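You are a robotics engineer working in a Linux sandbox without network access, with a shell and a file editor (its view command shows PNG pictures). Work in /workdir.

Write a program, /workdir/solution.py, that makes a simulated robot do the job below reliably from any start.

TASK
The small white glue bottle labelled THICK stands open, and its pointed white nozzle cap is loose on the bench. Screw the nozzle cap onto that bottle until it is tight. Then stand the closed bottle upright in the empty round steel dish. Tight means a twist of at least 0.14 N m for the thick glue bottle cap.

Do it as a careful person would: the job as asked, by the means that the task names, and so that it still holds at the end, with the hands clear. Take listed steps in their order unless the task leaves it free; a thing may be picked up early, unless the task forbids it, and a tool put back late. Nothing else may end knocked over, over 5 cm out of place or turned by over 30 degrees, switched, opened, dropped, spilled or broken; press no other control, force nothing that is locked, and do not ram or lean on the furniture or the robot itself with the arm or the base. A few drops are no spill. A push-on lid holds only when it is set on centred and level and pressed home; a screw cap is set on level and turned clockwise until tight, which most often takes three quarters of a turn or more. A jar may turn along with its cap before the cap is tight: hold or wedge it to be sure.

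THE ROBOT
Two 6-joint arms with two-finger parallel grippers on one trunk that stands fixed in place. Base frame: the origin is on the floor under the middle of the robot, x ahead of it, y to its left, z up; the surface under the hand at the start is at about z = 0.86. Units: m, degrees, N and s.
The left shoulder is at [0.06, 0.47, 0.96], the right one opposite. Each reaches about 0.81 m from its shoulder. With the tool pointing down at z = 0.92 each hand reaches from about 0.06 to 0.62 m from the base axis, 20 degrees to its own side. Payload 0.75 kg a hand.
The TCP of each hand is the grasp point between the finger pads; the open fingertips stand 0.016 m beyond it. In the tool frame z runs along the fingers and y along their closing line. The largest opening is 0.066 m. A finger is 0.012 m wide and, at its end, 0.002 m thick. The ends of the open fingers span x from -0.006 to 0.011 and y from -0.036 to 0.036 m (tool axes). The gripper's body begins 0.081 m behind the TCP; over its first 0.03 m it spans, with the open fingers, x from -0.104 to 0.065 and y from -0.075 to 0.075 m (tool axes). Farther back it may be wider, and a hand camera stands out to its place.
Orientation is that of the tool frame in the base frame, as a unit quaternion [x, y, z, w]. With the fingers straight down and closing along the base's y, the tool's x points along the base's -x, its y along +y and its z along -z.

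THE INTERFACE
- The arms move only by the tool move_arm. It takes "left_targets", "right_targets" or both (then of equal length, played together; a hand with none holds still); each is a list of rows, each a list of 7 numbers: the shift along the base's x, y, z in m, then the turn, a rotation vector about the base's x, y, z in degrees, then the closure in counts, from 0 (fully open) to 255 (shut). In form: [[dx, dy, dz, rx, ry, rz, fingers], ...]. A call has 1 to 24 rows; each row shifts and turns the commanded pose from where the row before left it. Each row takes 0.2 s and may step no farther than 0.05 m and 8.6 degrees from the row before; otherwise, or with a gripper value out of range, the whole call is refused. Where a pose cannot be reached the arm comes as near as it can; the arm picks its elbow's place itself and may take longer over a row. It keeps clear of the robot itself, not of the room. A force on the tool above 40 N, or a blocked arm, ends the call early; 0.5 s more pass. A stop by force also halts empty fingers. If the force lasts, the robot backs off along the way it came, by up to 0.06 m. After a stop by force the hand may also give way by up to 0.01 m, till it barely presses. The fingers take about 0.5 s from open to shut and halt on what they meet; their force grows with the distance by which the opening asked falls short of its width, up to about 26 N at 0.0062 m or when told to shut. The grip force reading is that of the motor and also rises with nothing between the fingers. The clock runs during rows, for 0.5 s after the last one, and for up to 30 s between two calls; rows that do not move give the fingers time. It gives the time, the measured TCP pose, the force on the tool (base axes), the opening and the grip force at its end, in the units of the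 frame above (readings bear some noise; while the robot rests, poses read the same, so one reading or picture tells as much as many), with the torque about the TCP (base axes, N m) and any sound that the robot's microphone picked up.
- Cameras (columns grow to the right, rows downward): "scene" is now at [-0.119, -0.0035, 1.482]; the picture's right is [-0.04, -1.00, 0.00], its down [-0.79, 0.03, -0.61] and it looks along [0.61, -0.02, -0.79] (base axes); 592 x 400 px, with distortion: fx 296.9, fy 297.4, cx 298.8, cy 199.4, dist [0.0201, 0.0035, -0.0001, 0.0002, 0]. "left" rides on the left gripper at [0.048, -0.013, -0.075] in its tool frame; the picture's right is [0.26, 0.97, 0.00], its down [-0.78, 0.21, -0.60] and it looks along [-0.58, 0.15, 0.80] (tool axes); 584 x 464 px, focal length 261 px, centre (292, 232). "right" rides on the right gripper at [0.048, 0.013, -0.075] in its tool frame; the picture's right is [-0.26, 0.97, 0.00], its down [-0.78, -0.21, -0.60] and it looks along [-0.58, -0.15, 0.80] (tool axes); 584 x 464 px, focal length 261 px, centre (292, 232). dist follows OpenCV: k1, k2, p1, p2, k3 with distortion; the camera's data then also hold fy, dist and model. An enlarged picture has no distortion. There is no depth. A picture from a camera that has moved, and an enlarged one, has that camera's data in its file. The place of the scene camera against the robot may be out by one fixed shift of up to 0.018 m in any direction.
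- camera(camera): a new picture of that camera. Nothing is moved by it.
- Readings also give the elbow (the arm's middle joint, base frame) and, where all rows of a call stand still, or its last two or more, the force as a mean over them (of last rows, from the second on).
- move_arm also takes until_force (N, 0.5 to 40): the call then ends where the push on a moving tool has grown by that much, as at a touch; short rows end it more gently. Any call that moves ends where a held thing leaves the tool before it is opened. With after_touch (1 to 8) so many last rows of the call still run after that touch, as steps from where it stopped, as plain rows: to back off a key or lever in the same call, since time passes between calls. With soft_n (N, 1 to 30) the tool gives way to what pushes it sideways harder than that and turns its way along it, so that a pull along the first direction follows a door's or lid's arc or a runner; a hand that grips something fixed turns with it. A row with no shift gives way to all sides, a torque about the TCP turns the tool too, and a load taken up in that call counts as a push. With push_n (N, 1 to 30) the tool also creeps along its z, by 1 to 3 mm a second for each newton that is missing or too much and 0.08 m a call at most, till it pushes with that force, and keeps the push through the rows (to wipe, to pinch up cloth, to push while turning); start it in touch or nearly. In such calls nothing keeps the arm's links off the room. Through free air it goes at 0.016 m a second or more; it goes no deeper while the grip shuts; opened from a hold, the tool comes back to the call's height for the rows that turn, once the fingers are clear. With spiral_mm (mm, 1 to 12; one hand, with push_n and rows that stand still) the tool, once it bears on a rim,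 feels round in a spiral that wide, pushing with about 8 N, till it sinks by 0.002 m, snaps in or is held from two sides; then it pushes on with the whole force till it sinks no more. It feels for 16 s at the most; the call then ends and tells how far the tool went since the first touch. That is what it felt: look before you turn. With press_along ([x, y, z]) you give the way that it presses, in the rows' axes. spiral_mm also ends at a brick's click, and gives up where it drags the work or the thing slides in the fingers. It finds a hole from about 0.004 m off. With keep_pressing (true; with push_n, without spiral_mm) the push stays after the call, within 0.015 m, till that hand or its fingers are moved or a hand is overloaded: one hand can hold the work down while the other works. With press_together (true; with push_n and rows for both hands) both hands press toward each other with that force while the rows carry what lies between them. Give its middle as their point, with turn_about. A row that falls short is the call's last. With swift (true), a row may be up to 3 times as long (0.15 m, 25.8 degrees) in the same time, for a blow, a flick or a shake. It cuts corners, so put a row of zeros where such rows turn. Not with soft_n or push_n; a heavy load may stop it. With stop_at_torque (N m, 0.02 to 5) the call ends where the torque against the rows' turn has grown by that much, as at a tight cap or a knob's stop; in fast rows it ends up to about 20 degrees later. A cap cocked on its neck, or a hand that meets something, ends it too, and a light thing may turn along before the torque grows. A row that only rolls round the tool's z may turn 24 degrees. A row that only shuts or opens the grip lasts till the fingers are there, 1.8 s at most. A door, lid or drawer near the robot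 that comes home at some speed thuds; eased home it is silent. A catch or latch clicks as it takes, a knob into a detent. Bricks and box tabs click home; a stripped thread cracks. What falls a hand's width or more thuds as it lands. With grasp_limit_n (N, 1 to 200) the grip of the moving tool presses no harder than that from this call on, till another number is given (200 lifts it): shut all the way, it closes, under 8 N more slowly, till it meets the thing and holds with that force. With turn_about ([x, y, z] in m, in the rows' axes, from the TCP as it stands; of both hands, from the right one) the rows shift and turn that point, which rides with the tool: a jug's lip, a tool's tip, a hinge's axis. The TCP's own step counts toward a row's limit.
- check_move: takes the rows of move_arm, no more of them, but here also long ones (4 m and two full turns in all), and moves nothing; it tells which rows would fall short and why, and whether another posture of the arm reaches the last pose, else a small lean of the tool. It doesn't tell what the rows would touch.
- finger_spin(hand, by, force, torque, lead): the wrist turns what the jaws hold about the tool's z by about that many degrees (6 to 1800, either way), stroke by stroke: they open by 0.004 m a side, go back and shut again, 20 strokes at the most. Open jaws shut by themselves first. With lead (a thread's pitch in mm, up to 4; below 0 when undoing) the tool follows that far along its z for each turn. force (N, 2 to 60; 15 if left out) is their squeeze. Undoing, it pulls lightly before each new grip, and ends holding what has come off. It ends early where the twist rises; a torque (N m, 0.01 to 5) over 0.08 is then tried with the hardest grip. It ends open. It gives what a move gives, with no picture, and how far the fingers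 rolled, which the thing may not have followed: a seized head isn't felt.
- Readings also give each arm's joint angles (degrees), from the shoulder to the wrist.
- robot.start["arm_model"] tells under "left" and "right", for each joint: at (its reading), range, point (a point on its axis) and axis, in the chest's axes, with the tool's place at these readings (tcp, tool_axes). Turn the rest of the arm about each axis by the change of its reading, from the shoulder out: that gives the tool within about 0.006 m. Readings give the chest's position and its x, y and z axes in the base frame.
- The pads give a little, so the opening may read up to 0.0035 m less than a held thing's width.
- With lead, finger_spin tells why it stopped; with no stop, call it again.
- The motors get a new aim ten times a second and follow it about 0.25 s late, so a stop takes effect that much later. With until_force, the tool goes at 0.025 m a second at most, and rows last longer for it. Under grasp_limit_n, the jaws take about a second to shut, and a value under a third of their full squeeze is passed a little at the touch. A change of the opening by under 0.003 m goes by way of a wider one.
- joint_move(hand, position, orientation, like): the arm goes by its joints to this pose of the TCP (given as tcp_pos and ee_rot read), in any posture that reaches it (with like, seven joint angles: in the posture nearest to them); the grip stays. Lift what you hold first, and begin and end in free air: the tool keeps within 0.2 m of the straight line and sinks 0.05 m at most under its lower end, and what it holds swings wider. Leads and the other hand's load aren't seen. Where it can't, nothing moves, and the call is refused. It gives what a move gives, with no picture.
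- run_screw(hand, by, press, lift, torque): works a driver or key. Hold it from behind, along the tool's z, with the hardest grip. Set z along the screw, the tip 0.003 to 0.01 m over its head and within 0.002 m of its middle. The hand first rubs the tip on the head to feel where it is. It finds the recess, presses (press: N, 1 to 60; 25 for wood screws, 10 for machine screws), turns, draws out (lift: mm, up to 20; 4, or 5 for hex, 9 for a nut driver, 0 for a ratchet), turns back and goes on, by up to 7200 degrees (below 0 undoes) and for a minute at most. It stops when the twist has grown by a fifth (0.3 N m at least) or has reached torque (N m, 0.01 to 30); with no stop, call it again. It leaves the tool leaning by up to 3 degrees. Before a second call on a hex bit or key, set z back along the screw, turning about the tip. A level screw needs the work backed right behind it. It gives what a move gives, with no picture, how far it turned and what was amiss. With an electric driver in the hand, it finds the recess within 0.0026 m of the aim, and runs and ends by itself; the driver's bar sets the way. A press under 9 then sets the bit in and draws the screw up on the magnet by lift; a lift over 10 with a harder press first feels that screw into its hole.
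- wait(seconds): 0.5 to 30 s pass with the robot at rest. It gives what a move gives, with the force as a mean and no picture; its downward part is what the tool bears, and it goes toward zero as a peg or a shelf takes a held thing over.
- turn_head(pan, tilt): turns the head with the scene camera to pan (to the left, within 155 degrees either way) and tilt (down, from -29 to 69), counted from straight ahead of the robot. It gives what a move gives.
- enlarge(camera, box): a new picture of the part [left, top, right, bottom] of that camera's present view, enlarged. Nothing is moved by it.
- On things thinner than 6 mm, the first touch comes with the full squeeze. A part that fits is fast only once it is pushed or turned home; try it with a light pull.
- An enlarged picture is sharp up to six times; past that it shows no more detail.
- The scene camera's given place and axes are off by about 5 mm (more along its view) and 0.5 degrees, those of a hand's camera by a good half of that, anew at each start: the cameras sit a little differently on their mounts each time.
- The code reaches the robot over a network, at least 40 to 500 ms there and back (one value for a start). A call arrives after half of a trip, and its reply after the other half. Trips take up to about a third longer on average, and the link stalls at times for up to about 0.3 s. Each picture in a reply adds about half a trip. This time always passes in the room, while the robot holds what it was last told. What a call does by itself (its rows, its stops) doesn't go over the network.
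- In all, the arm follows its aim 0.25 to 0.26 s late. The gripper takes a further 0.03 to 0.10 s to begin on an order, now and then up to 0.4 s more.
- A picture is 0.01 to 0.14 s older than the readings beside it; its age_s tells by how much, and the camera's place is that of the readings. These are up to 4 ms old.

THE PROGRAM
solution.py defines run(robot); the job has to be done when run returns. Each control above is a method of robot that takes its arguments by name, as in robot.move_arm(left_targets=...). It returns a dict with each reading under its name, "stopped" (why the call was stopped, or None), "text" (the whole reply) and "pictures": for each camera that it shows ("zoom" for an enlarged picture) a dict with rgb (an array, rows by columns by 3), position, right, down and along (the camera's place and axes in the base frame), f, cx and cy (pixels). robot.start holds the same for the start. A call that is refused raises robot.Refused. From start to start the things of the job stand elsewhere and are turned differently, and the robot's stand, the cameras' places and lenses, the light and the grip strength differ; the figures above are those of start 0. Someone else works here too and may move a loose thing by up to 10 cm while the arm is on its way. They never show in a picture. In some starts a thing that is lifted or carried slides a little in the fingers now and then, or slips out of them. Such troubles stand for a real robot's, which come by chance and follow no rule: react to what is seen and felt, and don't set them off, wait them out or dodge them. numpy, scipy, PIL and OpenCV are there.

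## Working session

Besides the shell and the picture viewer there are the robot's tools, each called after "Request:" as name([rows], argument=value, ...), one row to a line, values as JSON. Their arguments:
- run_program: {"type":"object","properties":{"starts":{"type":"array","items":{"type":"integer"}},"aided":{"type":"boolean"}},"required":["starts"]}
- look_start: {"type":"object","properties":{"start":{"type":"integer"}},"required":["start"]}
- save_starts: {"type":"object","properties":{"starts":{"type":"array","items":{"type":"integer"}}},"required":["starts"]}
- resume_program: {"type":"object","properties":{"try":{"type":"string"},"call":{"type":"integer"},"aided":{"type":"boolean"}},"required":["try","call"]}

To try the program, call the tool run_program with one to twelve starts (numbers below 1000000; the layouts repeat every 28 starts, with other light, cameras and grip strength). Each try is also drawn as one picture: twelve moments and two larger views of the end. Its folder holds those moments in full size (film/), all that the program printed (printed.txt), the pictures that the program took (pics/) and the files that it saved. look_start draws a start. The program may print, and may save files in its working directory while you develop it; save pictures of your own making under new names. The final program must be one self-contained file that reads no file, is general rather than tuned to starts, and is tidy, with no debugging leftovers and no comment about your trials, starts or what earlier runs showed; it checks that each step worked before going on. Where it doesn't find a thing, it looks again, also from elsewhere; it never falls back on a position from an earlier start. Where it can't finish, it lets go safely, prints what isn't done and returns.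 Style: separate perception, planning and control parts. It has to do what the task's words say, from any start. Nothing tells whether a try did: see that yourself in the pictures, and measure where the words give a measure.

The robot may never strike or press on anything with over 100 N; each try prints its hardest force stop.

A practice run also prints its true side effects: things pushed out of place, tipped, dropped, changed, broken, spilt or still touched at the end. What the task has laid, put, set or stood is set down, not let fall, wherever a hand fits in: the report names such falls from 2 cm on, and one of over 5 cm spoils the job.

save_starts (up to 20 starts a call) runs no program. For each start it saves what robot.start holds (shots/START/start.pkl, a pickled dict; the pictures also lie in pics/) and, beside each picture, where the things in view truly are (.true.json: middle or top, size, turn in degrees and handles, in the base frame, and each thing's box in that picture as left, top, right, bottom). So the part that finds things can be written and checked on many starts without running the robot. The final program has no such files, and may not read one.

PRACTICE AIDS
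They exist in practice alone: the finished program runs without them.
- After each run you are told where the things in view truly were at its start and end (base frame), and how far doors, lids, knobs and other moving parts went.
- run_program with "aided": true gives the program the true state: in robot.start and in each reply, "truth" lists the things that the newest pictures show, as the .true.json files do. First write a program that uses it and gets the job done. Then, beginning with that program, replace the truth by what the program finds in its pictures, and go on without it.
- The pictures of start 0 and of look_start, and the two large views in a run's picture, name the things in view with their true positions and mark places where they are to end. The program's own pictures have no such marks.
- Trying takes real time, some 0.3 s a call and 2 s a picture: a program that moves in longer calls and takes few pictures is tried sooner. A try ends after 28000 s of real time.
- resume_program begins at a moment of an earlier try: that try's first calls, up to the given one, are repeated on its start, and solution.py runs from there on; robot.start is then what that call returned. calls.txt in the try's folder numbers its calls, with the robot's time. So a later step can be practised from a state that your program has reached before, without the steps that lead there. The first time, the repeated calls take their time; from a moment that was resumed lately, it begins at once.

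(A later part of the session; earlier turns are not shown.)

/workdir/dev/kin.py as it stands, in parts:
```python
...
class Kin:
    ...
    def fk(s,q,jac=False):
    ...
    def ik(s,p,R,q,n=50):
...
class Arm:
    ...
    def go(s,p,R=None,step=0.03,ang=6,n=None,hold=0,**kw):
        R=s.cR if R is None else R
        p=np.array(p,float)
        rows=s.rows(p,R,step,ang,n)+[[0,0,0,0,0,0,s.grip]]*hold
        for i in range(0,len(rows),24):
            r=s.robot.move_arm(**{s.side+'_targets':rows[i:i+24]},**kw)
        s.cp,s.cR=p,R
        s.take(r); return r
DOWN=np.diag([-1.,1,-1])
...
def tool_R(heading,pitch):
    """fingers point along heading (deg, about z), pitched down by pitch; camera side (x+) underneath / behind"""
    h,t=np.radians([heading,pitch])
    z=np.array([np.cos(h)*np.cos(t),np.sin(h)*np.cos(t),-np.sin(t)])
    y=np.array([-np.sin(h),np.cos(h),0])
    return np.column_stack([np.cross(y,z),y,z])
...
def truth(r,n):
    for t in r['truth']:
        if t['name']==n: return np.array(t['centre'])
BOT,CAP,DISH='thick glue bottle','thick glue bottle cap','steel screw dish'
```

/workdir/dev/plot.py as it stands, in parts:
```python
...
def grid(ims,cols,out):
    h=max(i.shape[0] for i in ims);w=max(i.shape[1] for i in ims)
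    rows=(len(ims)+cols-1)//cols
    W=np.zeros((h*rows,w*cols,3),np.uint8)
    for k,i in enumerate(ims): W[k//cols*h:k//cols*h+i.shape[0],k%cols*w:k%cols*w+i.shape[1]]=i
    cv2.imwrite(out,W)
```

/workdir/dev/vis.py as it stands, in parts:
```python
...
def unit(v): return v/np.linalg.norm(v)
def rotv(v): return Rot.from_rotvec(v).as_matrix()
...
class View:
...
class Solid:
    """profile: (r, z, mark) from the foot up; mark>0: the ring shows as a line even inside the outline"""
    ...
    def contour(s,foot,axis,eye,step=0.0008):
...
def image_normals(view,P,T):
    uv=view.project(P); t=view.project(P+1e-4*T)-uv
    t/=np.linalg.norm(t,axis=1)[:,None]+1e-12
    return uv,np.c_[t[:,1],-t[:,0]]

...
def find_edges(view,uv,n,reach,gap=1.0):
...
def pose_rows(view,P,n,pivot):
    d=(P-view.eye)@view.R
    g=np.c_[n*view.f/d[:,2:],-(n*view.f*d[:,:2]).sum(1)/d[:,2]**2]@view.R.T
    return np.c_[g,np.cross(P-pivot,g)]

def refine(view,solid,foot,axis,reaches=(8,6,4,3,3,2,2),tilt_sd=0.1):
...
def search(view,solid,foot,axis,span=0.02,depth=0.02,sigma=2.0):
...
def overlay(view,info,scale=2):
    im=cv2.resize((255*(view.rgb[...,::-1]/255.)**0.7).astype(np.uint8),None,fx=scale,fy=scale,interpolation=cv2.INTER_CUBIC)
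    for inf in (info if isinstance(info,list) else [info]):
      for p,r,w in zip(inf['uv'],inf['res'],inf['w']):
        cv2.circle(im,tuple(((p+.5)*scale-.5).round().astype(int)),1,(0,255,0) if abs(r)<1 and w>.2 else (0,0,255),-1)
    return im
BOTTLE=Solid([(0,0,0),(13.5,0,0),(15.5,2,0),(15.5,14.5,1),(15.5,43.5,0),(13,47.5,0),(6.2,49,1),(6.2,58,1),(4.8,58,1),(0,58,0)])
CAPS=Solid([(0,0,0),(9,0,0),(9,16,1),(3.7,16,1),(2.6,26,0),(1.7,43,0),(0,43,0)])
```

View /tmp/m.png

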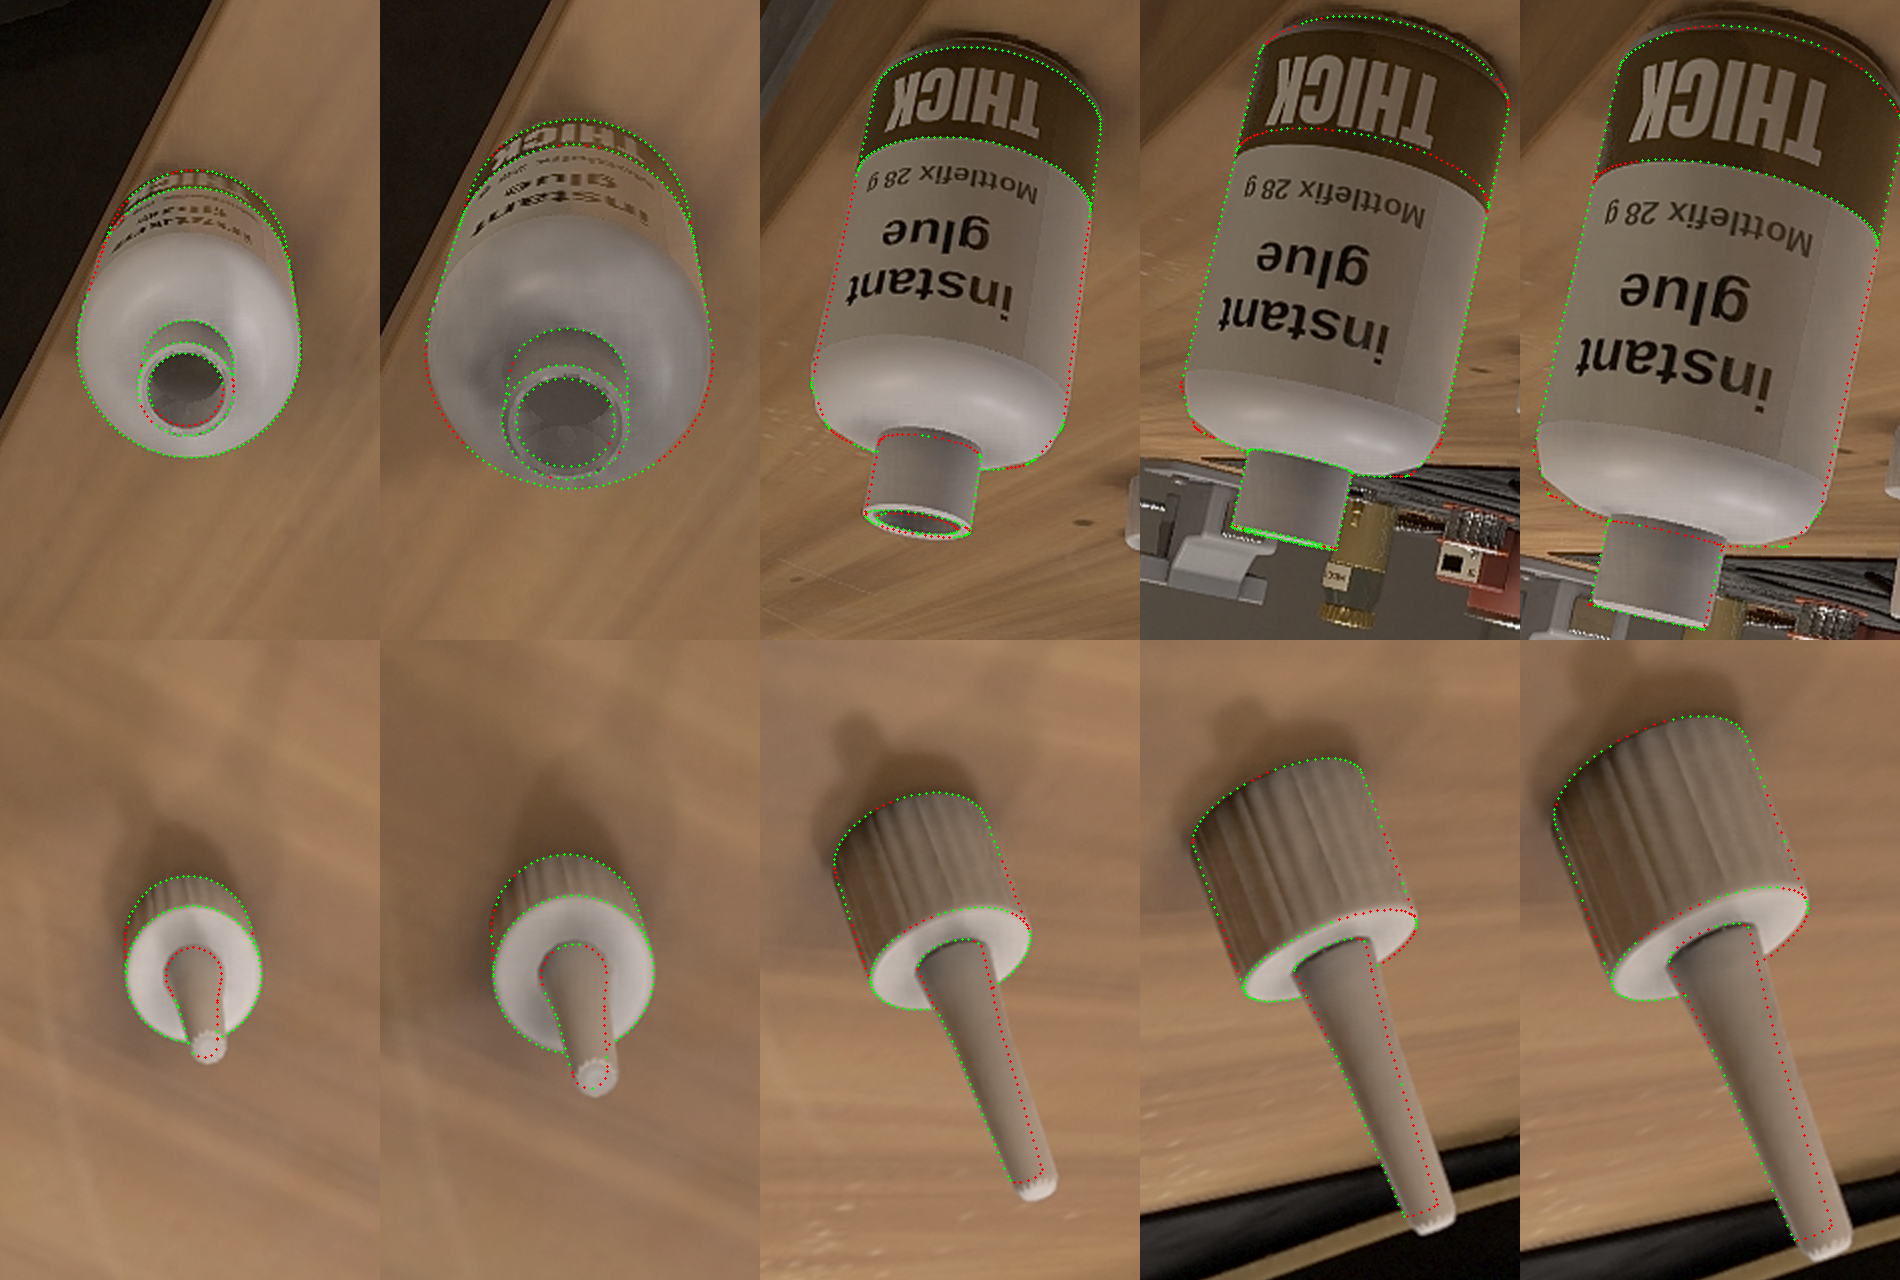

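```bash
cd /workdir; cat > dev/shapefit.py <<'E'
import sys;sys.path.insert(0,'/workdir/dev')
from vis import *
def fit_shape(make,par,views,poses,reaches=(10,8,6,5,4,3,3,2,2,2,2),fixed=()):
    names=[k for k in par if k not in fixed]; m=len(names); par=dict(par); poses=list(poses)
    for reach in reaches:
        S=Solid(make(par)); dS=[]
        for k in names:
            S2=Solid(make({**par,k:par[k]+1e-2})); dS.append(((S2.r-S.r)*100,(S2.z-S.z)*100))
        blocks=[];offs=[];ws=[];infos=[]
        for j,(v,(f,a)) in enumerate(zip(views,poses)):
            P,T,K=S.contour(f,a,v.eye,0.0005); uv,n=image_normals(v,P,T); off,w=find_edges(v,uv,n,reach)
            A=pose_rows(v,P,n,f); rad=(P-f)-np.outer((P-f)@a,a); rad/=np.linalg.norm(rad,axis=1)[:,None]
            gr=(A[:,:3]*rad).sum(1); gz=A[:,:3]@a; i=K[:,0].astype(int); t=K[:,1]
            B=np.zeros((len(P),m+6*len(views)))
            for c,(dr,dz) in enumerate(dS): B[:,c]=gr*(dr[i]*(1-t)+dr[i+1]*t)+gz*(dz[i]*(1-t)+dz[i+1]*t)
            B[:,m+6*j:m+6*j+6]=A; blocks.append(B);offs.append(off);ws.append(w);infos.append(dict(uv=uv,res=off,w=w,K=K))
        A=np.vstack(blocks);off=np.concatenate(offs);w=np.concatenate(ws);x=np.zeros(A.shape[1])
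        pr=np.diag([3.]*m+([1e2]*3+[1e1]*3)*len(views))
        for it in range(8):
            sd=max(0.5,reach*0.6*0.8**it); ww=w/(1+((off-A@x)/sd)**2)**2/(4*sd*sd)
            H=A.T@(ww[:,None]*A)+pr; x=np.linalg.solve(H,A.T@(ww*off))
        for c,k in enumerate(names): par[k]+=x[c]
        poses=[(f+x[m+6*j:m+6*j+3],unit(rotv(x[m+6*j+3:m+6*j+6])@a)) for j,(f,a) in enumerate(poses)]
    sd=np.sqrt(np.diag(np.linalg.inv(H))[:m])
    print({k:(round(float(par[k]),2),round(float(s),2)) for k,s in zip(names,sd)})
    return par,poses,infos
def mkb(p): return [(0,0,0),(p['r0'],0,0),(p['R'],p['z1'],0),(p['R'],p['zb'],1),(p['R'],p['zs'],0),(p['rs'],p['zs2'],0),(p['rn'],p['zn'],1),(p['rn'],p['H'],1),(p['ri'],p['H'],1),(0,p['H'],0)]
PB=dict(r0=13.5,R=15.5,z1=2,zb=15,zs=43.5,rs=12.5,zs2=47.5,rn=6.3,zn=49.3,H=58,ri=4.9)
def mkc(p): return [(0,0,0),(p['R'],0,0),(p['R2'],p['zs'],1),(p['r1'],p['zs'],1),(p['r2'],26,0),(p['r3'],p['z3'],0),(p['r4'],p['H'],0),(0,p['H'],0)]
PC=dict(R=8.8,R2=8.8,zs=15.2,r1=3.8,r2=2.8,r3=2.05,z3=42.3,r4=1.4,H=43)
if __name__=='__main__':
    import pickle; from plot import grid; from kin import truth,BOT,CAP
    np.set_printoptions(precision=1,suppress=True,linewidth=200)
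    L=pickle.load(open('/workdir/runs/006_start9/log.pkl','rb'))[1::2]
    V=[View(r['pictures']['zoom']) for r in L]; P=[(f,a) for k,f,a in pickle.load(open('/tmp/poses.pkl','rb'))]
    ims=[]
    for mk,par,sl,n in((mkb,PB,slice(0,5),BOT),(mkc,PC,slice(5,10),CAP)):
        ps=[]
        for v,(f,a) in zip(V[sl],P[sl]):
            S=Solid(mk(par)); a=np.array([0,0,1.]) if n==BOT else a
            sc,f=search(v,S,f,a,0.004,0.012,2); f,a,_=refine(v,S,f,a,(8,6,4,3)); ps.append((f,a))
        par,ps,infos=fit_shape(mk,par,V[sl],ps,fixed=('H','r0','z1'))
        for v,(f,a),info in zip(V[sl],ps,infos):
            print((f-truth(L[0],n)*[1,1,0]-[0,0,.86])*1000,np.degrees(a[:2]),np.mean(abs(info['res'])<1).round(2))
            im=overlay(v,info); c=(info['uv'].mean(0)*2).astype(int); x0,y0=max(0,c[0]-190),max(0,c[1]-320)
            ims.append(im[y0:y0+640,x0:x0+380])
    grid([ims[i] for i in (1,2,4,6,9)],5,'/tmp/m.png')
E
python3 dev/shapefit.py
```

```text
{'R': (15.7, 0.01), 'zb': (15.17, 0.04), 'zs': (41.84, 0.12), 'rs': (14.3, 0.05), 'zs2': (45.96, 0.06), 'rn': (6.28, 0.02), 'zn': (48.52, 0.04), 'ri': (5.0, 0.03)}
[ 0.2 -2.8  0.9] [0.3 1.4] 0.96
[ 0.2 -1.9  1.7] [0.3 1.5] 0.97
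[3.4 0.5 3.3] [1.3 1.5] 0.87
[ 4.9  5.  -0.7] [2.  0.8] 0.95
[ 3.8  4.9 -0.7] [1.9 1. ] 0.83
{'R': (8.92, 0.03), 'R2': (8.85, 0.03), 'zs': (14.9, 0.04), 'r1': (4.04, 0.03), 'r2': (2.87, 0.02), 'r3': (2.28, 0.03), 'z3': (41.62, 0.21), 'r4': (1.59, 0.12)}
[14.7 -2.3 -4.4] [-3.8  3.2] 0.97
[11.7 -0.7 -4.6] [-3.8  3.3] 0.96
[-3.   8.7 -2.3] [-5.5  4.6] 0.94
[-11.9  10.7  -3.8] [-6.1  5.1] 0.91
[-10.2   9.3  -3.8] [-6.1  5.1] 0.86
```

View /tmp/m.png

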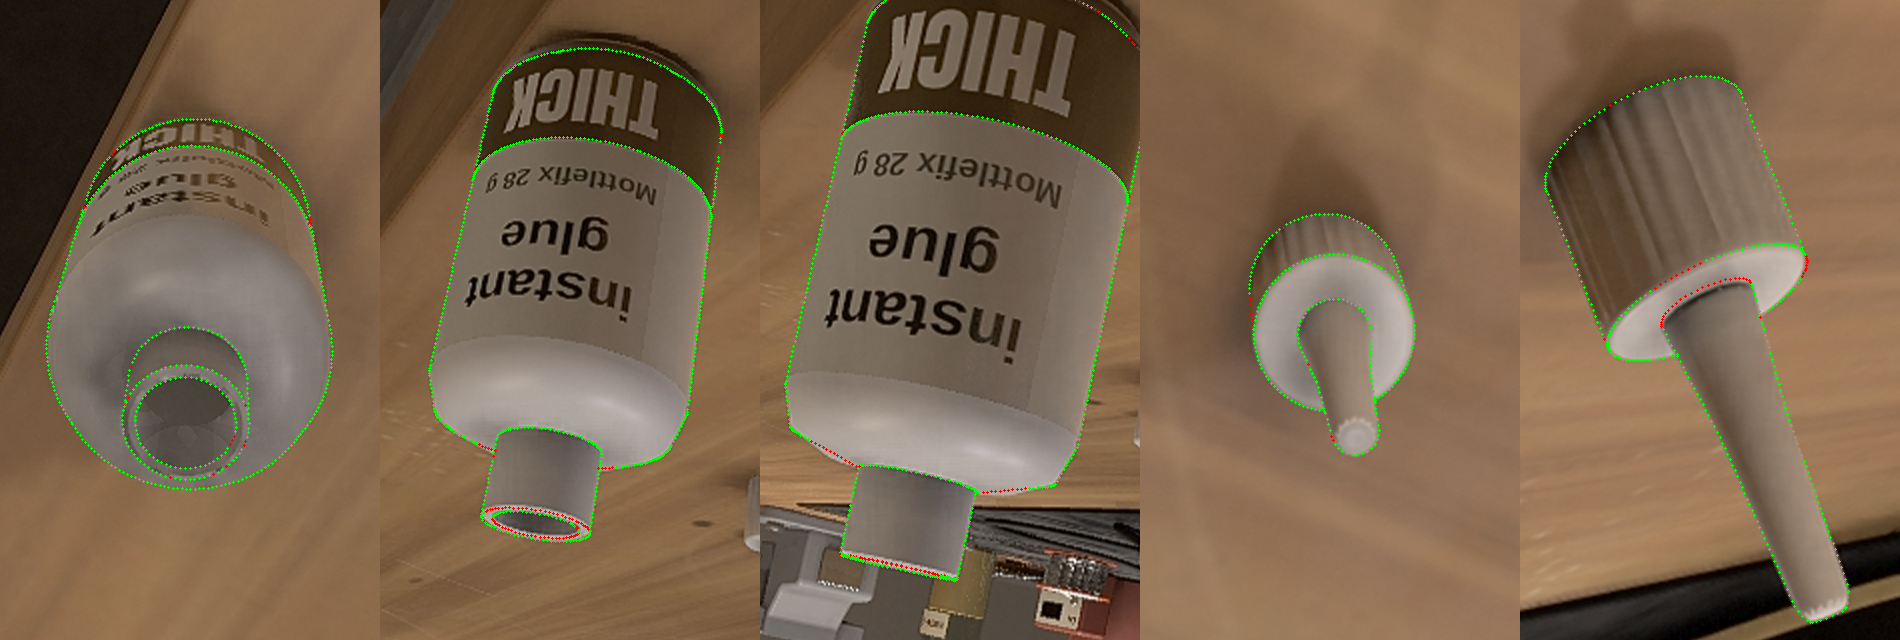

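```bash
cd /workdir; python3 - <<'E'
import sys;sys.path.insert(0,'/workdir/dev')
from kin import *
import pickle
np.set_printoptions(precision=4,suppress=True,linewidth=200)
for s in range(0,20,3):
    d=pickle.load(open(f'shots/{s}/start.pkl','rb'))
    for side in('left','right'):
        p=d['pictures'][side]; R=np.array(d['arm_model'][side]['tool_axes']).T
        print(s,side,R.T@(p['position']-d[side+'_tcp_pos']),R.T@p['along'],R.T@p['right'],p['f'],p['cx'],p['cy'],p['rgb'].shape,p.get('dist'))
    p=d['pictures']['scene']; print('   ',p['position'],p['f'],p['fy'],p['cx'],p['cy'],p['dist'],d['chest position'])
E
cat >> dev/kin.py <<'E'
def mount(robot,side):
    st=robot.start;p=st['pictures'][side]; R=np.array(st['arm_model'][side]['tool_axes']).T
    return R.T@(p['position']-np.array(st[side+'_tcp_pos'])), R.T@np.column_stack([p['right'],p['down'],p['along']])
def zoom_at(A,X,rad,minhalf=39):
    t,M=mount(A.robot,A.side); eye=A.p+A.R@t; d=(X-eye)@(A.R@M)
    u,v=292+260.8*d[0]/d[2],232+260.8*d[1]/d[2]; half=float(np.clip(260.8*rad/d[2],minhalf,230))
    u=np.clip(u,half*1.26,584-half*1.26);v=np.clip(v,half,464-half)
    r=A.robot.enlarge(camera=A.side,box=[int(u-half*1.26),int(v-half),int(u+half*1.26),int(v+half)])
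    r['arm']={k:v for k,v in A.r.items() if k not in('pictures','truth','text')}; r['side']=A.side; r['cmd']=(A.cp.copy(),A.cR.copy()); r['grip']=A.grip
    return r
SH={'left':np.array([.06,.47]),'right':np.array([.06,-.47])}
def radial(side,X): d=np.array(X[:2])-SH[side]; return np.degrees(np.arctan2(d[1],d[0]))
E
cat > solution.py <<'E'
import sys,os,pickle
sys.path.insert(0,'/workdir/dev')
from kin import *
def run(robot):
    R=Arm(robot,'right'); L=Arm(robot,'left')
    log=[]; rng=np.random.default_rng(1)
    X=truth(robot.start,BOT)
    L.go([0.25,0.25,1.12]); R.go([0.25,-0.25,1.12])
    for A in (L,R):
        home=A.cp.copy()
        A.go([X[0],X[1]*0.5+0.5*home[1],1.03],DOWN)
        poses=[(90,0,0.0,0.15),(90,0,0,0.11),(90,0,0,0.09),(90,0,0,0.11),(90,0,0,0.15)]
        s=1 if A is L else -1
        poses+=[(90,s*a,0,0.1) for a in(30,60,90,60,30,0,-30,-60,-90,-45,0)]
        poses+=[(75,0,.01,.1),(60,0,.04,.09),(45,0,.06,.07),(45,-s*20,.06,.07),(60,-s*25,.05,.09),(60,s*25,.05,.09),(45,s*25,.06,.07),(45,0,.1,.1),(70,0,.06,.14),(90,0,.04,.1),(90,0,.06,.14),(90,0,0,.1)]
        for pitch,dh,back,h in poses:
            hd=radial(A.side,X)+dh
            p=X*[1,1,0]+[0,0,0.86+h]-back*np.array([np.cos(np.radians(hd)),np.sin(np.radians(hd)),0])
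            A.go(p,tool_R(hd,pitch),hold=2)
            r=zoom_at(A,X,0.045); log.append(r); X=truth(r,BOT) if truth(r,BOT) is not None else X
        A.go(A.cp+[0,0,0.06]); A.go(home,DOWN)
    pickle.dump(dict(log=log,start=robot.start),open('log.pkl','wb'))
E
```

```text
0 left [ 0.049  -0.0127 -0.0741] [-0.5763  0.1515  0.8031] [0.2561 0.9666 0.0015] 260.8 292.0 232.0 (464, 584, 3) None
0 right [ 0.0492  0.0127 -0.0745] [-0.5764 -0.154   0.8026] [-0.2559  0.9667  0.0018] 260.8 292.0 232.0 (464, 584, 3) None
    [-0.119  -0.0035  1.482 ] 296.9 297.4 298.8 199.4 [ 0.0201  0.0035 -0.0001  0.0002  0.    ] [0.0001, -0.0, 0.9599]
3 left [ 0.0493 -0.0124 -0.074 ] [-0.5769  0.1522  0.8026] [ 0.255   0.967  -0.0001] 260.8 292.0 232.0 (464, 584, 3) None
3 right [ 0.0493  0.0131 -0.0745] [-0.5765 -0.1534  0.8026] [-0.2569  0.9664  0.    ] 260.8 292.0 232.0 (464, 584, 3) None
    [-0.1349 -0.0105  1.4669] 276.1 276.5 298.8 199.4 [ 0.0201  0.0035 -0.0001  0.0002  0.    ] [0.0001, 0.0002, 0.9599]
6 left [ 0.0485 -0.0137 -0.0742] [-0.5776  0.1525  0.8019] [0.2565 0.9666 0.001 ] 260.8 292.0 232.0 (464, 584, 3) None
6 right [ 0.0484  0.0117 -0.0746] [-0.5779 -0.153   0.8016] [-0.2556  0.9668  0.0004] 260.8 292.0 232.0 (464, 584, 3) None
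    [-0.139   0.0258  1.4667] 266.0 266.4 298.8 199.4 [ 0.0201  0.0035 -0.0001  0.0002  0.    ] [0.0, -0.0002, 0.96]
9 left [ 0.0488 -0.0135 -0.0743] [-0.5774  0.1525  0.8021] [ 0.2548  0.9671 -0.0005] 260.8 292.0 232.0 (464, 584, 3) None
9 right [ 0.0484  0.012  -0.0744] [-0.5767 -0.1528  0.8026] [-0.2568  0.9665 -0.0005] 260.8 292.0 232.0 (464, 584, 3) None
    [-0.1132  0.0229  1.4938] 239.1 239.5 298.8 199.4 [ 0.0201  0.0035 -0.0001  0.0002  0.    ] [-0.0001, 0.0002, 0.9599]
12 left [ 0.0471 -0.0123 -0.074 ] [-0.5757  0.1543  0.8031] [ 0.2575  0.9663 -0.0011] 260.8 292.0 232.0 (464, 584, 3) None
12 right [ 0.0472  0.0131 -0.0744] [-0.5761 -0.1515  0.8031] [-0.2547  0.967  -0.0004] 260.8 292.0 232.0 (464, 584, 3) None
    [-0.1213 -0.0081  1.4798] 223.1 223.4 298.8 199.4 [ 0.0201  0.0035 -0.0001  0.0002  0.    ] [0.0001, -0.0, 0.9599]
15 left [ 0.0493 -0.0135 -0.0741] [-0.5768  0.1536  0.8023] [ 0.2565  0.9665 -0.0005] 260.8 292.0 232.0 (464, 584, 3) None
15 right [ 0.0489  0.0117 -0.0745] [-0.5768 -0.1519  0.8027] [-0.2553  0.9669 -0.0004] 260.8 292.0 232.0 (464, 584, 3) None
    [-0.1138 -0.0009  1.4886] 244.6 244.9 298.8 199.4 [ 0.0201  0.0035 -0.0001  0.0002  0.    ] [-0.0001, -0.0001, 0.9599]
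18 left [ 0.0483 -0.0117 -0.0744] [-0.576   0.1532  0.803 ] [0.2573 0.9663 0.0002] 260.8 292.0 232.0 (464, 584, 3) None
18 right [ 0.0482  0.0139 -0.0746] [-0.5763 -0.1524  0.8029] [-0.2549  0.9671  0.0007] 260.8 292.0 232.0 (464, 584, 3) None
    [-0.1251 -0.0091  1.4758] 231.0 231.3 298.8 199.4 [ 0.0201  0.0035 -0.0001  0.0002  0.    ] [-0.0001, 0.0, 0.9601]
```

Request:
run_program(starts=[7,9,13], aided=true)

```text
start 7: the program ran to its end; ended at 145 s after 120 calls; force stops 0; side effects: none; picture: runs/007_start7/film.png
truly, at the start (base frame, m): thick glue bottle middle [0.368, -0.004, 0.889], turned -3.0 degrees; screw dish top [0.379, 0.109, 0.862], turned -152.0 degrees; thick glue bottle cap middle [0.35, -0.13, 0.881], turned -90.0 degrees; steel screw dish middle [0.379, 0.109, 0.869], turned -152.0 degrees; green battery middle [0.51, -0.135, 0.887], turned -90.0 degrees; black spare pickup middle [0.54, -0.21, 0.873], turned -90.0 degrees; pickup selector switch middle [0.6, 0.316, 0.967], turned to -0.0 degrees (shut -22.0, open 22.0); bass thumbwheel middle [0.661, 0.112, 0.971], turned to 0.0 degrees (shut 0.0, open 360.0); soldering iron middle [0.641, -0.335, 0.904], turned 0.0 degrees; tailpiece middle [0.7, -0.01, 0.966], turned to -0.0 degrees (shut 0.0, open 110.0)
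truly, at the end (base frame, m): thick glue bottle middle [0.368, -0.004, 0.889], turned -3.0 degrees; screw dish top [0.379, 0.109, 0.862], turned -152.0 degrees; thick glue bottle cap middle [0.35, -0.13, 0.881], turned -90.0 degrees; steel screw dish middle [0.379, 0.109, 0.869], turned -152.0 degrees; green battery middle [0.51, -0.135, 0.887], turned -90.0 degrees; black spare pickup middle [0.54, -0.21, 0.873], turned -90.0 degrees; pickup selector switch middle [0.6, 0.316, 0.967], turned to -0.0 degrees (shut -22.0, open 22.0); soldering iron middle [0.641, -0.335, 0.904], turned 0.0 degrees; guitar bridge middle [0.545, 0.485, 0.869], turned -10.0 degrees
truly, parts that move: pickup selector switch turns from -22 (shut) to 22 (open) degrees: -0 at the start, -0 to -0 on the way, -0 at the end; bass thumbwheel turns from 0 (shut) to 360 (open) degrees: 0 at the start, 0 to 0 on the way, 0 at the end; tailpiece turns from 0 (shut) to 110 (open) degrees: -0 at the start, -0 to -0 on the way, -0 at the end; treble thumbwheel turns from 0 (shut) to 360 (open) degrees: 0 at the start, 0 to 0 on the way, 0 at the end; neck volume knob turns from 0 (shut) to 300 (open) degrees: 0 at the start, 0 to 0 on the way, 0 at the end

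start 9: the program ran to its end; ended at 155 s after 120 calls; force stops 0; side effects: none; picture: runs/007_start9/film.png
truly, at the start (base frame, m): thick glue bottle middle [0.295, -0.014, 0.889], turned -12.0 degrees; screw dish top [0.32, 0.217, 0.862], turned 105.0 degrees; steel screw dish middle [0.32, 0.217, 0.869], turned 105.0 degrees; thick glue bottle cap middle [0.4, -0.13, 0.881], turned -90.0 degrees; green battery middle [0.56, -0.135, 0.887], turned -90.0 degrees; pickup selector switch middle [0.65, 0.316, 0.967], turned to -0.0 degrees (shut -22.0, open 22.0); bass thumbwheel middle [0.711, 0.112, 0.971], turned to 0.0 degrees (shut 0.0, open 360.0); black spare pickup middle [0.59, -0.21, 0.873], turned -90.0 degrees
truly, at the end (base frame, m): thick glue bottle middle [0.364, -0.082, 0.889], turned -11.0 degrees; screw dish top [0.32, 0.217, 0.862], turned 105.0 degrees; steel screw dish middle [0.32, 0.217, 0.869], turned 105.0 degrees; thick glue bottle cap middle [0.4, -0.13, 0.881], turned -90.0 degrees; green battery middle [0.56, -0.135, 0.887], turned -90.0 degrees; black spare pickup middle [0.59, -0.21, 0.873], turned -90.0 degrees
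truly, parts that move: pickup selector switch turns from -22 (shut) to 22 (open) degrees: -0 at the start, -0 to -0 on the way, -0 at the end; bass thumbwheel turns from 0 (shut) to 360 (open) degrees: 0 at the start, 0 to 0 on the way, 0 at the end; tailpiece turns from 0 (shut) to 110 (open) degrees: -0 at the start, -0 to -0 on the way, -0 at the end

start 13: the program ran to its end; ended at 153 s after 120 calls; force stops 0; side effects: none; picture: runs/007_start13/film.png
truly, at the start (base frame, m): thick glue bottle middle [0.263, 0.031, 0.889], turned 10.0 degrees; screw dish top [0.372, 0.296, 0.862], turned 119.0 degrees; thick glue bottle cap middle [0.35, -0.08, 0.881], turned -90.0 degrees; steel screw dish middle [0.372, 0.296, 0.869], turned 119.0 degrees; green battery middle [0.51, -0.085, 0.887], turned -90.0 degrees; black spare pickup middle [0.54, -0.16, 0.873], turned -90.0 degrees; pickup selector switch middle [0.6, 0.366, 0.967], turned to -0.0 degrees (shut -22.0, open 22.0); bass thumbwheel middle [0.661, 0.162, 0.971], turned to 0.0 degrees (shut 0.0, open 360.0); soldering iron middle [0.641, -0.285, 0.904], turned 0.0 degrees; tailpiece middle [0.7, 0.04, 0.966], turned to -0.0 degrees (shut 0.0, open 110.0); soldering iron stand middle [0.63, -0.285, 0.889], turned -90.0 degrees
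truly, at the end (base frame, m): thick glue bottle middle [0.317, 0.005, 0.889], turned 9.0 degrees; screw dish top [0.372, 0.296, 0.862], turned 119.0 degrees; steel screw dish middle [0.372, 0.296, 0.869], turned 119.0 degrees; thick glue bottle cap middle [0.35, -0.08, 0.881], turned -90.0 degrees; green battery middle [0.51, -0.085, 0.887], turned -90.0 degrees; black spare pickup middle [0.54, -0.16, 0.873], turned -90.0 degrees; pickup selector switch middle [0.6, 0.366, 0.967], turned to -0.0 degrees (shut -22.0, open 22.0); soldering iron middle [0.641, -0.285, 0.904], turned 0.0 degrees; soldering iron stand middle [0.63, -0.285, 0.889], turned -90.0 degrees
truly, parts that move: pickup selector switch turns from -22 (shut) to 22 (open) degrees: -0 at the start, -0 to -0 on the way, -0 at the end; bass thumbwheel turns from 0 (shut) to 360 (open) degrees: 0 at the start, 0 to 0 on the way, 0 at the end; tailpiece turns from 0 (shut) to 110 (open) degrees: -0 at the start, -0 to -0 on the way, -0 at the end; treble thumbwheel turns from 0 (shut) to 360 (open) degrees: 0 at the start, 0 to 0 on the way, 0 at the end
```

```bash
cd /workdir; python3 - <<'E'
import re
s=open('dev/vis.py').read()
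s=s[:s.index('BOTTLE=Solid')]+'''BOTTLE=Solid([(0,0,0),(13.5,0,0),(15.7,2,0),(15.7,15.17,1),(15.7,41.84,0),(14.3,45.96,0),(6.28,48.52,1),(6.28,58,1),(5.0,58,1),(0,58,0)])
CAPS=Solid([(0,0,0),(8.92,0,0),(8.85,14.9,1),(4.04,14.9,1),(2.87,26,0),(2.28,41.62,0),(1.59,43,0),(0,43,0)])
'''
open('dev/vis.py','w').write(s)
E
cat > dev/t2.py <<'E'
import sys;sys.path.insert(0,'/workdir/dev')
from vis import *; from kin import truth,BOT,CAP,Kin; from plot import grid
import pickle,time
np.set_printoptions(precision=1,suppress=True,linewidth=200)
for run in sys.argv[1:]:
  D=pickle.load(open(f'/workdir/runs/{run}/log.pkl','rb')); out=[]
  for k,r in enumerate(D['log']):
    v=View(r['pictures']['zoom'])
    X=truth(r,BOT)*[1,1,0]+[0,0,.86]
    sc,f=search(v,BOTTLE,X,np.array([0,0,1.]),0.025,0.02,3)
    f,a,info=refine(v,BOTTLE,f,np.array([0,0,1.]),(12,10,8,6,4,3,3,2,2))
    if run==sys.argv[1] and k%2==0: print(k,r['side'],round(sc,2),(f-X)*1000,np.degrees(a[:2]),round(info['q'],2),np.array(r['arm'][r['side']+'_joint angles']))
    out.append(dict(k=k,side=r['side'],X=X,f=f,a=a,fc=(f-v.eye)@v.R,ac=a@v.R,q=info['q'],arm=r['arm'],eye=v.eye,Rc=v.R,cmd=r['cmd']))
  st={k:v for k,v in D['start'].items() if k!='pictures'}
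  pickle.dump((st,out),open(f'/workdir/runs/{run}/fits.pkl','wb'))
E
python3 dev/t2.py 007_start7 007_start9 007_start13
```

```text
0 left 0.72 [ 6.2  4.5 -0.4] [-2.6 -1.7] 0.96 [ 55.7  53.    0.   13.9   0.9 113.6   6.2]
2 left 0.72 [4.1 1.7 1.3] [-2.8 -1.7] 0.96 [55.7 46.7  0.  41.6  0.9 94.3  5.6]
4 left 0.71 [6.4 4.2 0.1] [-2.6 -1.7] 0.96 [ 55.8  52.3   0.   15.3   0.9 112.7   5.9]
6 left 0.67 [3.3 1.7 1.5] [-2.9 -2.2] 0.89 [56.1 45.5  0.  41.9  0.  94.5 65.7]
8 left 0.67 [3.4 1.7 1.5] [-2.9 -2.2] 0.88 [56.3 45.1  0.  42.3 -0.3 94.2 66.4]
10 left 0.71 [4.9 2.3 1.2] [-2.8 -1.7] 0.95 [55.9 45.   0.  41.3  0.7 95.2  5.7]
12 left 0.76 [5.9 1.5 0.9] [-2.4 -1.5] 0.92 [ 55.7  45.5   0.   38.1   1.1  97.9 -54.2]
14 left 0.73 [5.5 1.2 1.3] [-2.5 -1.5] 0.94 [ 55.7  46.4   0.   38.4   1.1  97.5 -39.9]
16 left 0.67 [3.2 1.6 0.8] [-2.8 -1.5] 0.94 [55.7 29.5  0.  70.9  1.2 67.2  4.9]
18 left 0.62 [-7.  -5.  -0.5] [-2.1 -1.1] 0.81 [ 55.3   9.8   0.  116.6  11.5  10.8  -5.9]
20 left 0.74 [-1.2  1.3 -4.2] [-2.1 -1. ] 0.84 [ 46.5  15.8   0.   95.   24.4  47.5 -42. ]
22 left 0.63 [-2.8 -8.2  6.3] [-2.9 -0.7] 0.77 [ 68.2  14.1   0.  110.6 -55.8  29.9  86. ]
24 left 0.7 [ 5.5  2.8 -0.3] [-2.8 -1.4] 0.92 [55.3 12.5  0.  87.1  1.7 60.4  4.4]
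26 left 0.74 [7.4 2.6 0.7] [-2.9 -1.6] 0.92 [55.6 29.1  0.  62.2  0.9 90.2  5.4]
28 right 0.79 [ 5.4  5.3 -3.7] [-2.1 -0.3] 0.93 [ 55.5  53.    0.   14.    1.  113.3   3. ]
30 right 0.73 [ 2.   3.1 -3.1] [-2.3 -0.4] 0.93 [55.6 46.3  0.  42.4  1.1 93.6  2.6]
32 right 0.78 [ 5.   4.7 -3.8] [-2.1 -0.3] 0.92 [ 55.7  51.7   0.   16.8   1.1 111.7   2.7]
34 right 0.66 [ 0.6  5.1 -3.1] [-2.2 -0.2] 0.88 [56.1 45.3  0.  41.9 -0.2 94.4 62.5]
36 right 0.68 [ 0.6  5.  -3. ] [-2.1 -0.2] 0.84 [56.3 45.2  0.  41.4 -0.1 94.3 63. ]
38 right 0.74 [ 3.   3.2 -3.5] [-2.3 -0.3] 0.93 [55.9 45.1  0.  40.4  0.9 95.7  2.7]
40 right 0.77 [ 5.8  4.1 -3.4] [-2.3 -0.6] 0.95 [ 55.8  45.8   0.   37.8   1.1  97.7 -57.4]
42 right 0.76 [ 4.8  3.5 -3.3] [-2.4 -0.5] 0.92 [ 55.8  47.2   0.   38.2   1.2  97.3 -42.7]
44 right 0.69 [ 2.   3.8 -2.1] [-1.8 -0.8] 0.93 [55.6 29.6  0.  70.5  1.4 67.   1.7]
46 right 0.63 [0.2 4.4 1.7] [-0.7 -1.2] 0.79 [ 55.4   9.9   0.  116.6  11.3  10.   -8.8]
48 right 0.73 [ 4.3  2.1 -3.4] [-1.2 -0.6] 0.92 [ 46.6  16.1   0.   94.9  24.7  47.2 -45.4]
50 right 0.61 [-8.  10.3  0.2] [ 0.  -2.3] 0.69 [ 68.5  14.5   0.  110.3 -56.3  30.2  83.4]
52 right 0.71 [ 5.2  4.8 -1.1] [-1.6 -1. ] 0.91 [55.4 13.   0.  86.4  1.7 60.8  1.3]
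54 right 0.71 [ 7.   2.5 -2.2] [-2.4 -0.3] 0.93 [55.7 29.5  0.  61.5  1.  90.5  2.2]
```

```bash
cd /workdir; cat > dev/t3.py <<'E'
import sys;sys.path.insert(0,'/workdir/dev')
from kin import *; from vis import unit
import pickle
from scipy.optimize import least_squares
np.set_printoptions(precision=2,suppress=True,linewidth=200)
def nominal(side):
    s=1 if side=='left' else -1
    al=unit(np.array([-0.5766,s*0.1528,0.8026])); ri=np.array([s*0.256,0.9667,0]); ri=unit(ri-al*(ri@al))
    return np.array([0.048,-s*0.013,-0.075]),np.column_stack([ri,np.cross(al,ri),al])
def grav(K,q):
    p,R,J=K.fk(q,True)
    com=p+R@[-0.02,0,-0.11]
    A=J[3:].T; 
    Jc=J[:3].T+np.cross(A,com-p)
    t=-Jc[:,2]*9.81*0.8
    wr=p+R@[0,0,-0.2]; Jw=J[:3].T+np.cross(A,wr-p); t[:3]+=-Jw[:3,2]*9.81*0.55
    t[1]+=-9.81*0.9*(-0.3*np.sin(q[1]+0.197))
    return t
for run in sys.argv[1:]:
  st,F=pickle.load(open(f'/workdir/runs/{run}/fits.pkl','rb'))
  for side in('left','right'):
    K=Kin(st['arm_model'][side],np.array(st['chest position'])); t0,M0=nominal(side)
    O=[o for o in F if o['side']==side and o['q']>0.75]
    Xl=O[-1]['X']; O=[o for o in O if np.allclose(o['X'],Xl)]
    for o in O:
        o['p']=np.array(o['arm'][side+'_tcp_pos']); o['R']=o['Rc']@M0.T
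        o['qr']=np.radians(np.array(o['arm'][side+'_joint angles'])[K.idx]); o['qq']=K.ik(o['p'],o['R'],o['qr'])[0]; o['g']=grav(K,o['qq'])
        o['qc']=K.ik(*o['cmd'],o['qq'])[0]
    for mode in('off','off+grav','off+grav+sgn'):
      def res(x,show=False):
        out=[]
        for o in O:
            dq=np.radians(x[:6]+(x[14:20]*o['g'] if 'grav' in mode else 0)+(x[20:26]*np.tanh(o['g']/0.05) if 'sgn' in mode else 0))
            p,R=K.fk(o['qq']+dq); Rc=R@rotv(np.radians(x[9:12]))@M0; eye=p+R@(t0+x[6:9]/1000)
            a=Rc@o['ac']; f=eye+Rc@o['fc']+a*0.04
            out.append(np.r_[(f-o['X']-[0,0,0.04])*1000-[x[12],x[13],0],np.degrees(a[:2])])
        out=np.array(out)
        if show: return out
        return np.r_[(out/[.4,.4,.4,.2,.2]).ravel(),x/np.r_[[3]*6,[3]*3,[.4]*3,.4,.4,[1,1,1,4,4,4],[1]*6]]
      x=least_squares(res,np.zeros(26)).x
      print(run,side,len(O),mode,'rms',res(x,1).std(0),'off',x[:6],'mnt',x[6:12],'c',x[14:20] if 'grav' in mode else '',x[20:] if 'sgn' in mode else '')
    if run==sys.argv[1] and side=='right':
        for o,r in zip(O,res(x,1)): print('   ',o['k'],r,np.degrees(o['qc']-o['qq']),o['g'])
E
python3 dev/t3.py 007_start7 007_start9 007_start13
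```

```text
007_start7 left 28 off rms [0.27 0.3  0.61 0.09 0.16] off [-1.16 -0.37  0.62  3.08 -0.55 -0.33] mnt [-1.68 -0.53  2.24  0.18  0.51  0.02] c  
007_start7 left 28 off+grav rms [0.26 0.28 0.57 0.1  0.18] off [-1.16 -0.77  0.69  3.07 -0.57 -0.38] mnt [-1.52 -0.51  2.54  0.19  0.52  0.02] c [-0.    0.03  0.04 -0.09 -0.15  0.35] 
007_start7 left 28 off+grav+sgn rms [0.26 0.28 0.57 0.1  0.18] off [-1.17 -0.77  0.67  3.07 -0.55 -0.46] mnt [-1.41 -0.52  2.69  0.19  0.56  0.02] c [ 0.    0.03  0.03  0.35 -0.08  0.27] [-0.   -0.09  0.07 -0.1  -0.05  0.33]
007_start7 right 27 off rms [0.29 0.31 0.32 0.18 0.18] off [-0.82  0.29 -0.41  1.19  1.81 -2.51] mnt [-2.09 -0.19 -3.74 -0.38 -0.02 -0.05] c  
007_start7 right 27 off+grav rms [0.28 0.3  0.33 0.18 0.18] off [-0.82  0.24 -0.44  1.2   1.8  -2.5 ] mnt [-2.14 -0.18 -3.55 -0.38 -0.03 -0.05] c [-0.    0.    0.    0.08  0.23 -0.1 ] 
007_start7 right 27 off+grav+sgn rms [0.28 0.3  0.33 0.18 0.18] off [-0.82  0.19 -0.38  1.19  1.81 -2.48] mnt [-2.08 -0.19 -3.49 -0.38 -0.01 -0.05] c [-0.    0.01  0.    0.23  0.26 -0.08] [-0.    0.02 -0.04 -0.04 -0.03 -0.1 ]
    28 [ 0.16  0.63 -0.2   0.06  0.06] [ 0.99 -2.    4.69 -0.95 -2.91 -3.02] [-0.    9.84  3.82 -0.    0.15  0.  ]
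    29 [-0.13 -0.1   0.   -0.01  0.01] [ 0.95  1.35 -6.03 -1.04  2.63 -2.65] [-0.    9.78  4.08 -0.01  0.13  0.  ]
    30 [-0.01 -0.07  0.52 -0.03 -0.07] [ 0.9   0.8  -4.95 -1.07  2.04 -2.64] [-0.    9.75  4.1  -0.01  0.13  0.  ]
    31 [-0.09 -0.25 -0.13  0.02 -0.03] [ 0.88  2.35 -8.   -1.05  3.68 -2.63] [-0.    9.72  4.09 -0.01  0.13  0.  ]
    32 [-0.14  0.29 -0.81  0.09  0.06] [ 0.78 -0.39  1.33 -1.03 -1.02 -2.76] [-0.    9.8   3.86 -0.    0.15  0.  ]
    33 [-0.19 -0.1   0.17 -0.17 -0.01] [ 0.61  2.04 -7.24 -0.62  3.66 -2.43] [-0.    9.68  4.08  0.08  0.11 -0.  ]
    34 [-0.33 -0.09  0.12 -0.23 -0.  ] [ 0.42  2.41 -7.63  0.25  3.7  -2.65] [-0.    9.6   4.02  0.14  0.05 -0.  ]
    35 [-0.02 -0.09 -0.04 -0.19 -0.09] [ 0.25  2.33 -6.36  0.67  2.82 -2.68] [-0.    9.52  3.94  0.16 -0.02 -0.  ]
    36 [-0.18  0.02  0.14 -0.21 -0.01] [ 0.26  2.39 -6.95  0.23  3.7  -3.08] [-0.    9.6   4.03  0.14  0.06 -0.  ]
    37 [-0.1  -0.11 -0.05 -0.14  0.01] [ 0.47  2.45 -7.   -0.34  3.41 -2.85] [-0.    9.66  4.08  0.08  0.12 -0.  ]
    38 [-0.13 -0.29 -0.11 -0.    0.01] [ 0.64  2.56 -6.03 -0.9   2.42 -2.82] [-0.    9.67  4.1  -0.    0.14  0.  ]
    39 [-0.11 -0.17 -0.02  0.02  0.06] [ 0.73  2.45 -4.48 -1.2   1.36 -3.07] [-0.    9.66  4.08 -0.08  0.13  0.  ]
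    40 [-0.12 -0.02 -0.07  0.02  0.11] [ 0.74  1.84 -3.34 -1.16  0.28 -2.69] [-0.    9.63  4.02 -0.14  0.07  0.  ]
    41 [ 0.1   0.04 -0.14 -0.04  0.2 ] [ 0.77  0.29 -0.39 -0.92 -1.88 -2.97] [-0.    9.63  3.92 -0.16 -0.02  0.01]
    42 [-0.18 -0.02  0.12 -0.03  0.07] [ 0.74  0.41 -3.88 -1.19  0.81 -2.42] [-0.    9.74  4.04 -0.12  0.08  0.01]
    43 [-0.31 -0.23  0.31 -0.03 -0.02] [ 0.75  1.35 -6.19 -0.94  2.93 -2.21] [-0.    9.74  4.1  -0.01  0.13  0.  ]
    44 [-0.4  -0.34  0.46 -0.07 -0.06] [ 0.87 -0.02 -2.68 -1.34  0.82 -1.83] [-0.    8.59  4.22 -0.01  0.31  0.  ]
    45 [-0.18 -0.19  0.64 -0.21 -0.18] [ 0.93  0.14 -1.91 -2.51  0.1  -0.52] [-0.    7.16  4.12 -0.01  0.47  0.01]
    46 [ 0.12 -0.54  0.26 -0.01  0.24] [  1.1    0.4   -1.76 -11.21  -0.12   8.58] [-0.    6.21  3.79 -0.01  0.59  0.01]
    47 [ 0.05 -0.03  0.46  0.2   0.41] [ 1.3   1.64 -2.19 -2.29 -1.51 -0.09] [-0.    6.39  3.79 -0.27  0.12  0.01]
    48 [-0.07 -0.39  0.16 -0.04 -0.43] [ 1.42  1.41 -1.88 -2.24 -1.06 -0.54] [-0.    7.17  4.1  -0.27  0.32  0.01]
    49 [ 0.68  0.65 -0.33  0.73  0.5 ] [ 0.7   2.29 -3.24 -0.59  1.65 -2.33] [-0.    7.08  4.1   0.25  0.34  0.01]
    51 [ 0.45  0.27 -0.24  0.07  0.29] [ 0.94  0.38 -1.15 -7.01 -0.22  4.4 ] [-0.    5.27  3.95 -0.01  0.6   0.01]
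    52 [ 0.11 -0.09 -0.68 -0.12 -0.08] [ 1.1   1.77 -2.22 -1.59  0.35 -1.38] [-0.    7.05  4.3  -0.01  0.39  0.01]
    53 [ 0.33  0.39  0.08 -0.14 -0.09] [ 0.8   2.3  -3.59 -1.01  1.43 -2.25] [-0.    8.73  4.12 -0.01  0.16  0.  ]
    54 [ 0.75  0.6  -0.32 -0.13 -0.02] [ 0.82 -0.14 -2.31 -1.01  1.04 -2.25] [-0.    8.48  4.11 -0.01  0.14  0.  ]
    55 [-0.3  -0.14 -0.07  0.04  0.01] [ 0.88  3.05 -5.29 -0.99  2.3  -2.2 ] [-0.    9.64  4.11 -0.01  0.16  0.  ]
007_start9 left 20 off rms [0.37 0.27 0.52 0.23 0.22] off [ 0.24  0.86 -0.73 -0.68  1.09 -2.63] mnt [-1.51 -1.12 -2.13 -0.12  0.14  0.07] c  
007_start9 left 20 off+grav rms [0.37 0.24 0.52 0.22 0.21] off [ 0.23  0.81 -0.78 -0.67  1.1  -2.64] mnt [-1.35 -1.17 -2.33 -0.12  0.15  0.07] c [-0.    0.01  0.02 -0.09 -0.1  -1.83] 
007_start9 left 20 off+grav+sgn rms [0.38 0.24 0.52 0.21 0.21] off [ 0.23  0.76 -0.85 -0.66  1.13 -2.69] mnt [-1.26 -1.12 -2.47 -0.13  0.17  0.07] c [-0.    0.01  0.05 -0.22 -0.01 -0.25] [-0.    0.08 -0.09  0.03 -0.07 -0.29]
007_start9 right 22 off rms [0.22 0.18 0.54 0.13 0.08] off [-1.88 -0.34  0.33  4.93  0.2   5.68] mnt [ 5.71 -0.35 -2.52 -0.17 -0.02  0.13] c  
007_start9 right 22 off+grav rms [0.25 0.15 0.31 0.12 0.1 ] off [-1.89 -1.14  2.01  4.92  0.06  5.6 ] mnt [ 5.95 -0.41 -2.21 -0.17  0.11  0.13] c [-0.    0.07 -0.32 -0.62 -0.05  0.06] 
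007_start9 right 22 off+grav+sgn rms [0.22 0.15 0.31 0.12 0.1 ] off [-1.88 -1.08  1.84  4.91  0.07  5.61] mnt [ 6.14 -0.5  -2.13 -0.14  0.2   0.13] c [ 0.    0.07 -0.33 -0.5   0.05  0.06] [ 0.   -0.12  0.2  -0.09 -0.1   0.07]
007_start13 left 26 off rms [0.17 0.18 0.4  0.12 0.18] off [-1.04 -0.37  0.43  3.18 -0.45  0.34] mnt [-0.05 -3.1  -5.51 -0.46  0.03  0.04] c  
007_start13 left 26 off+grav rms [0.23 0.2  0.27 0.13 0.19] off [-1.05 -0.99  1.29  3.17 -0.52  0.33] mnt [ 0.03 -3.1  -4.81 -0.47  0.07  0.04] c [-0.    0.04 -0.15 -0.02  0.12  0.18] 
007_start13 left 26 off+grav+sgn rms [0.22 0.19 0.26 0.13 0.19] off [-1.05 -0.99  1.25  3.16 -0.47  0.33] mnt [ 0.22 -3.07 -4.61 -0.47  0.12  0.04] c [ 0.    0.05 -0.17  0.55  0.23  0.22] [ 0.   -0.11  0.14 -0.14 -0.09  0.27]
007_start13 right 23 off rms [0.25 0.33 0.55 0.16 0.21] off [ 1.51  0.46 -0.18 -4.8   0.49 -1.47] mnt [ 1.14  1.57 -4.73 -0.04  0.39 -0.04] c  
007_start13 right 23 off+grav rms [0.31 0.37 0.44 0.18 0.24] off [ 1.5   1.   -0.25 -4.78  0.53 -1.56] mnt [ 0.68  1.52 -4.82 -0.06  0.37 -0.05] c [ 0.   -0.04 -0.06  0.38  0.26  0.1 ] 
007_start13 right 23 off+grav+sgn rms [0.28 0.37 0.45 0.18 0.24] off [ 1.49  0.96 -0.27 -4.74  0.48 -1.59] mnt [ 0.53  1.59 -4.96 -0.06  0.33 -0.05] c [ 0.   -0.05 -0.05 -0.41  0.19  0.05] [ 0.    0.11 -0.03  0.2   0.08  0.07]
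```

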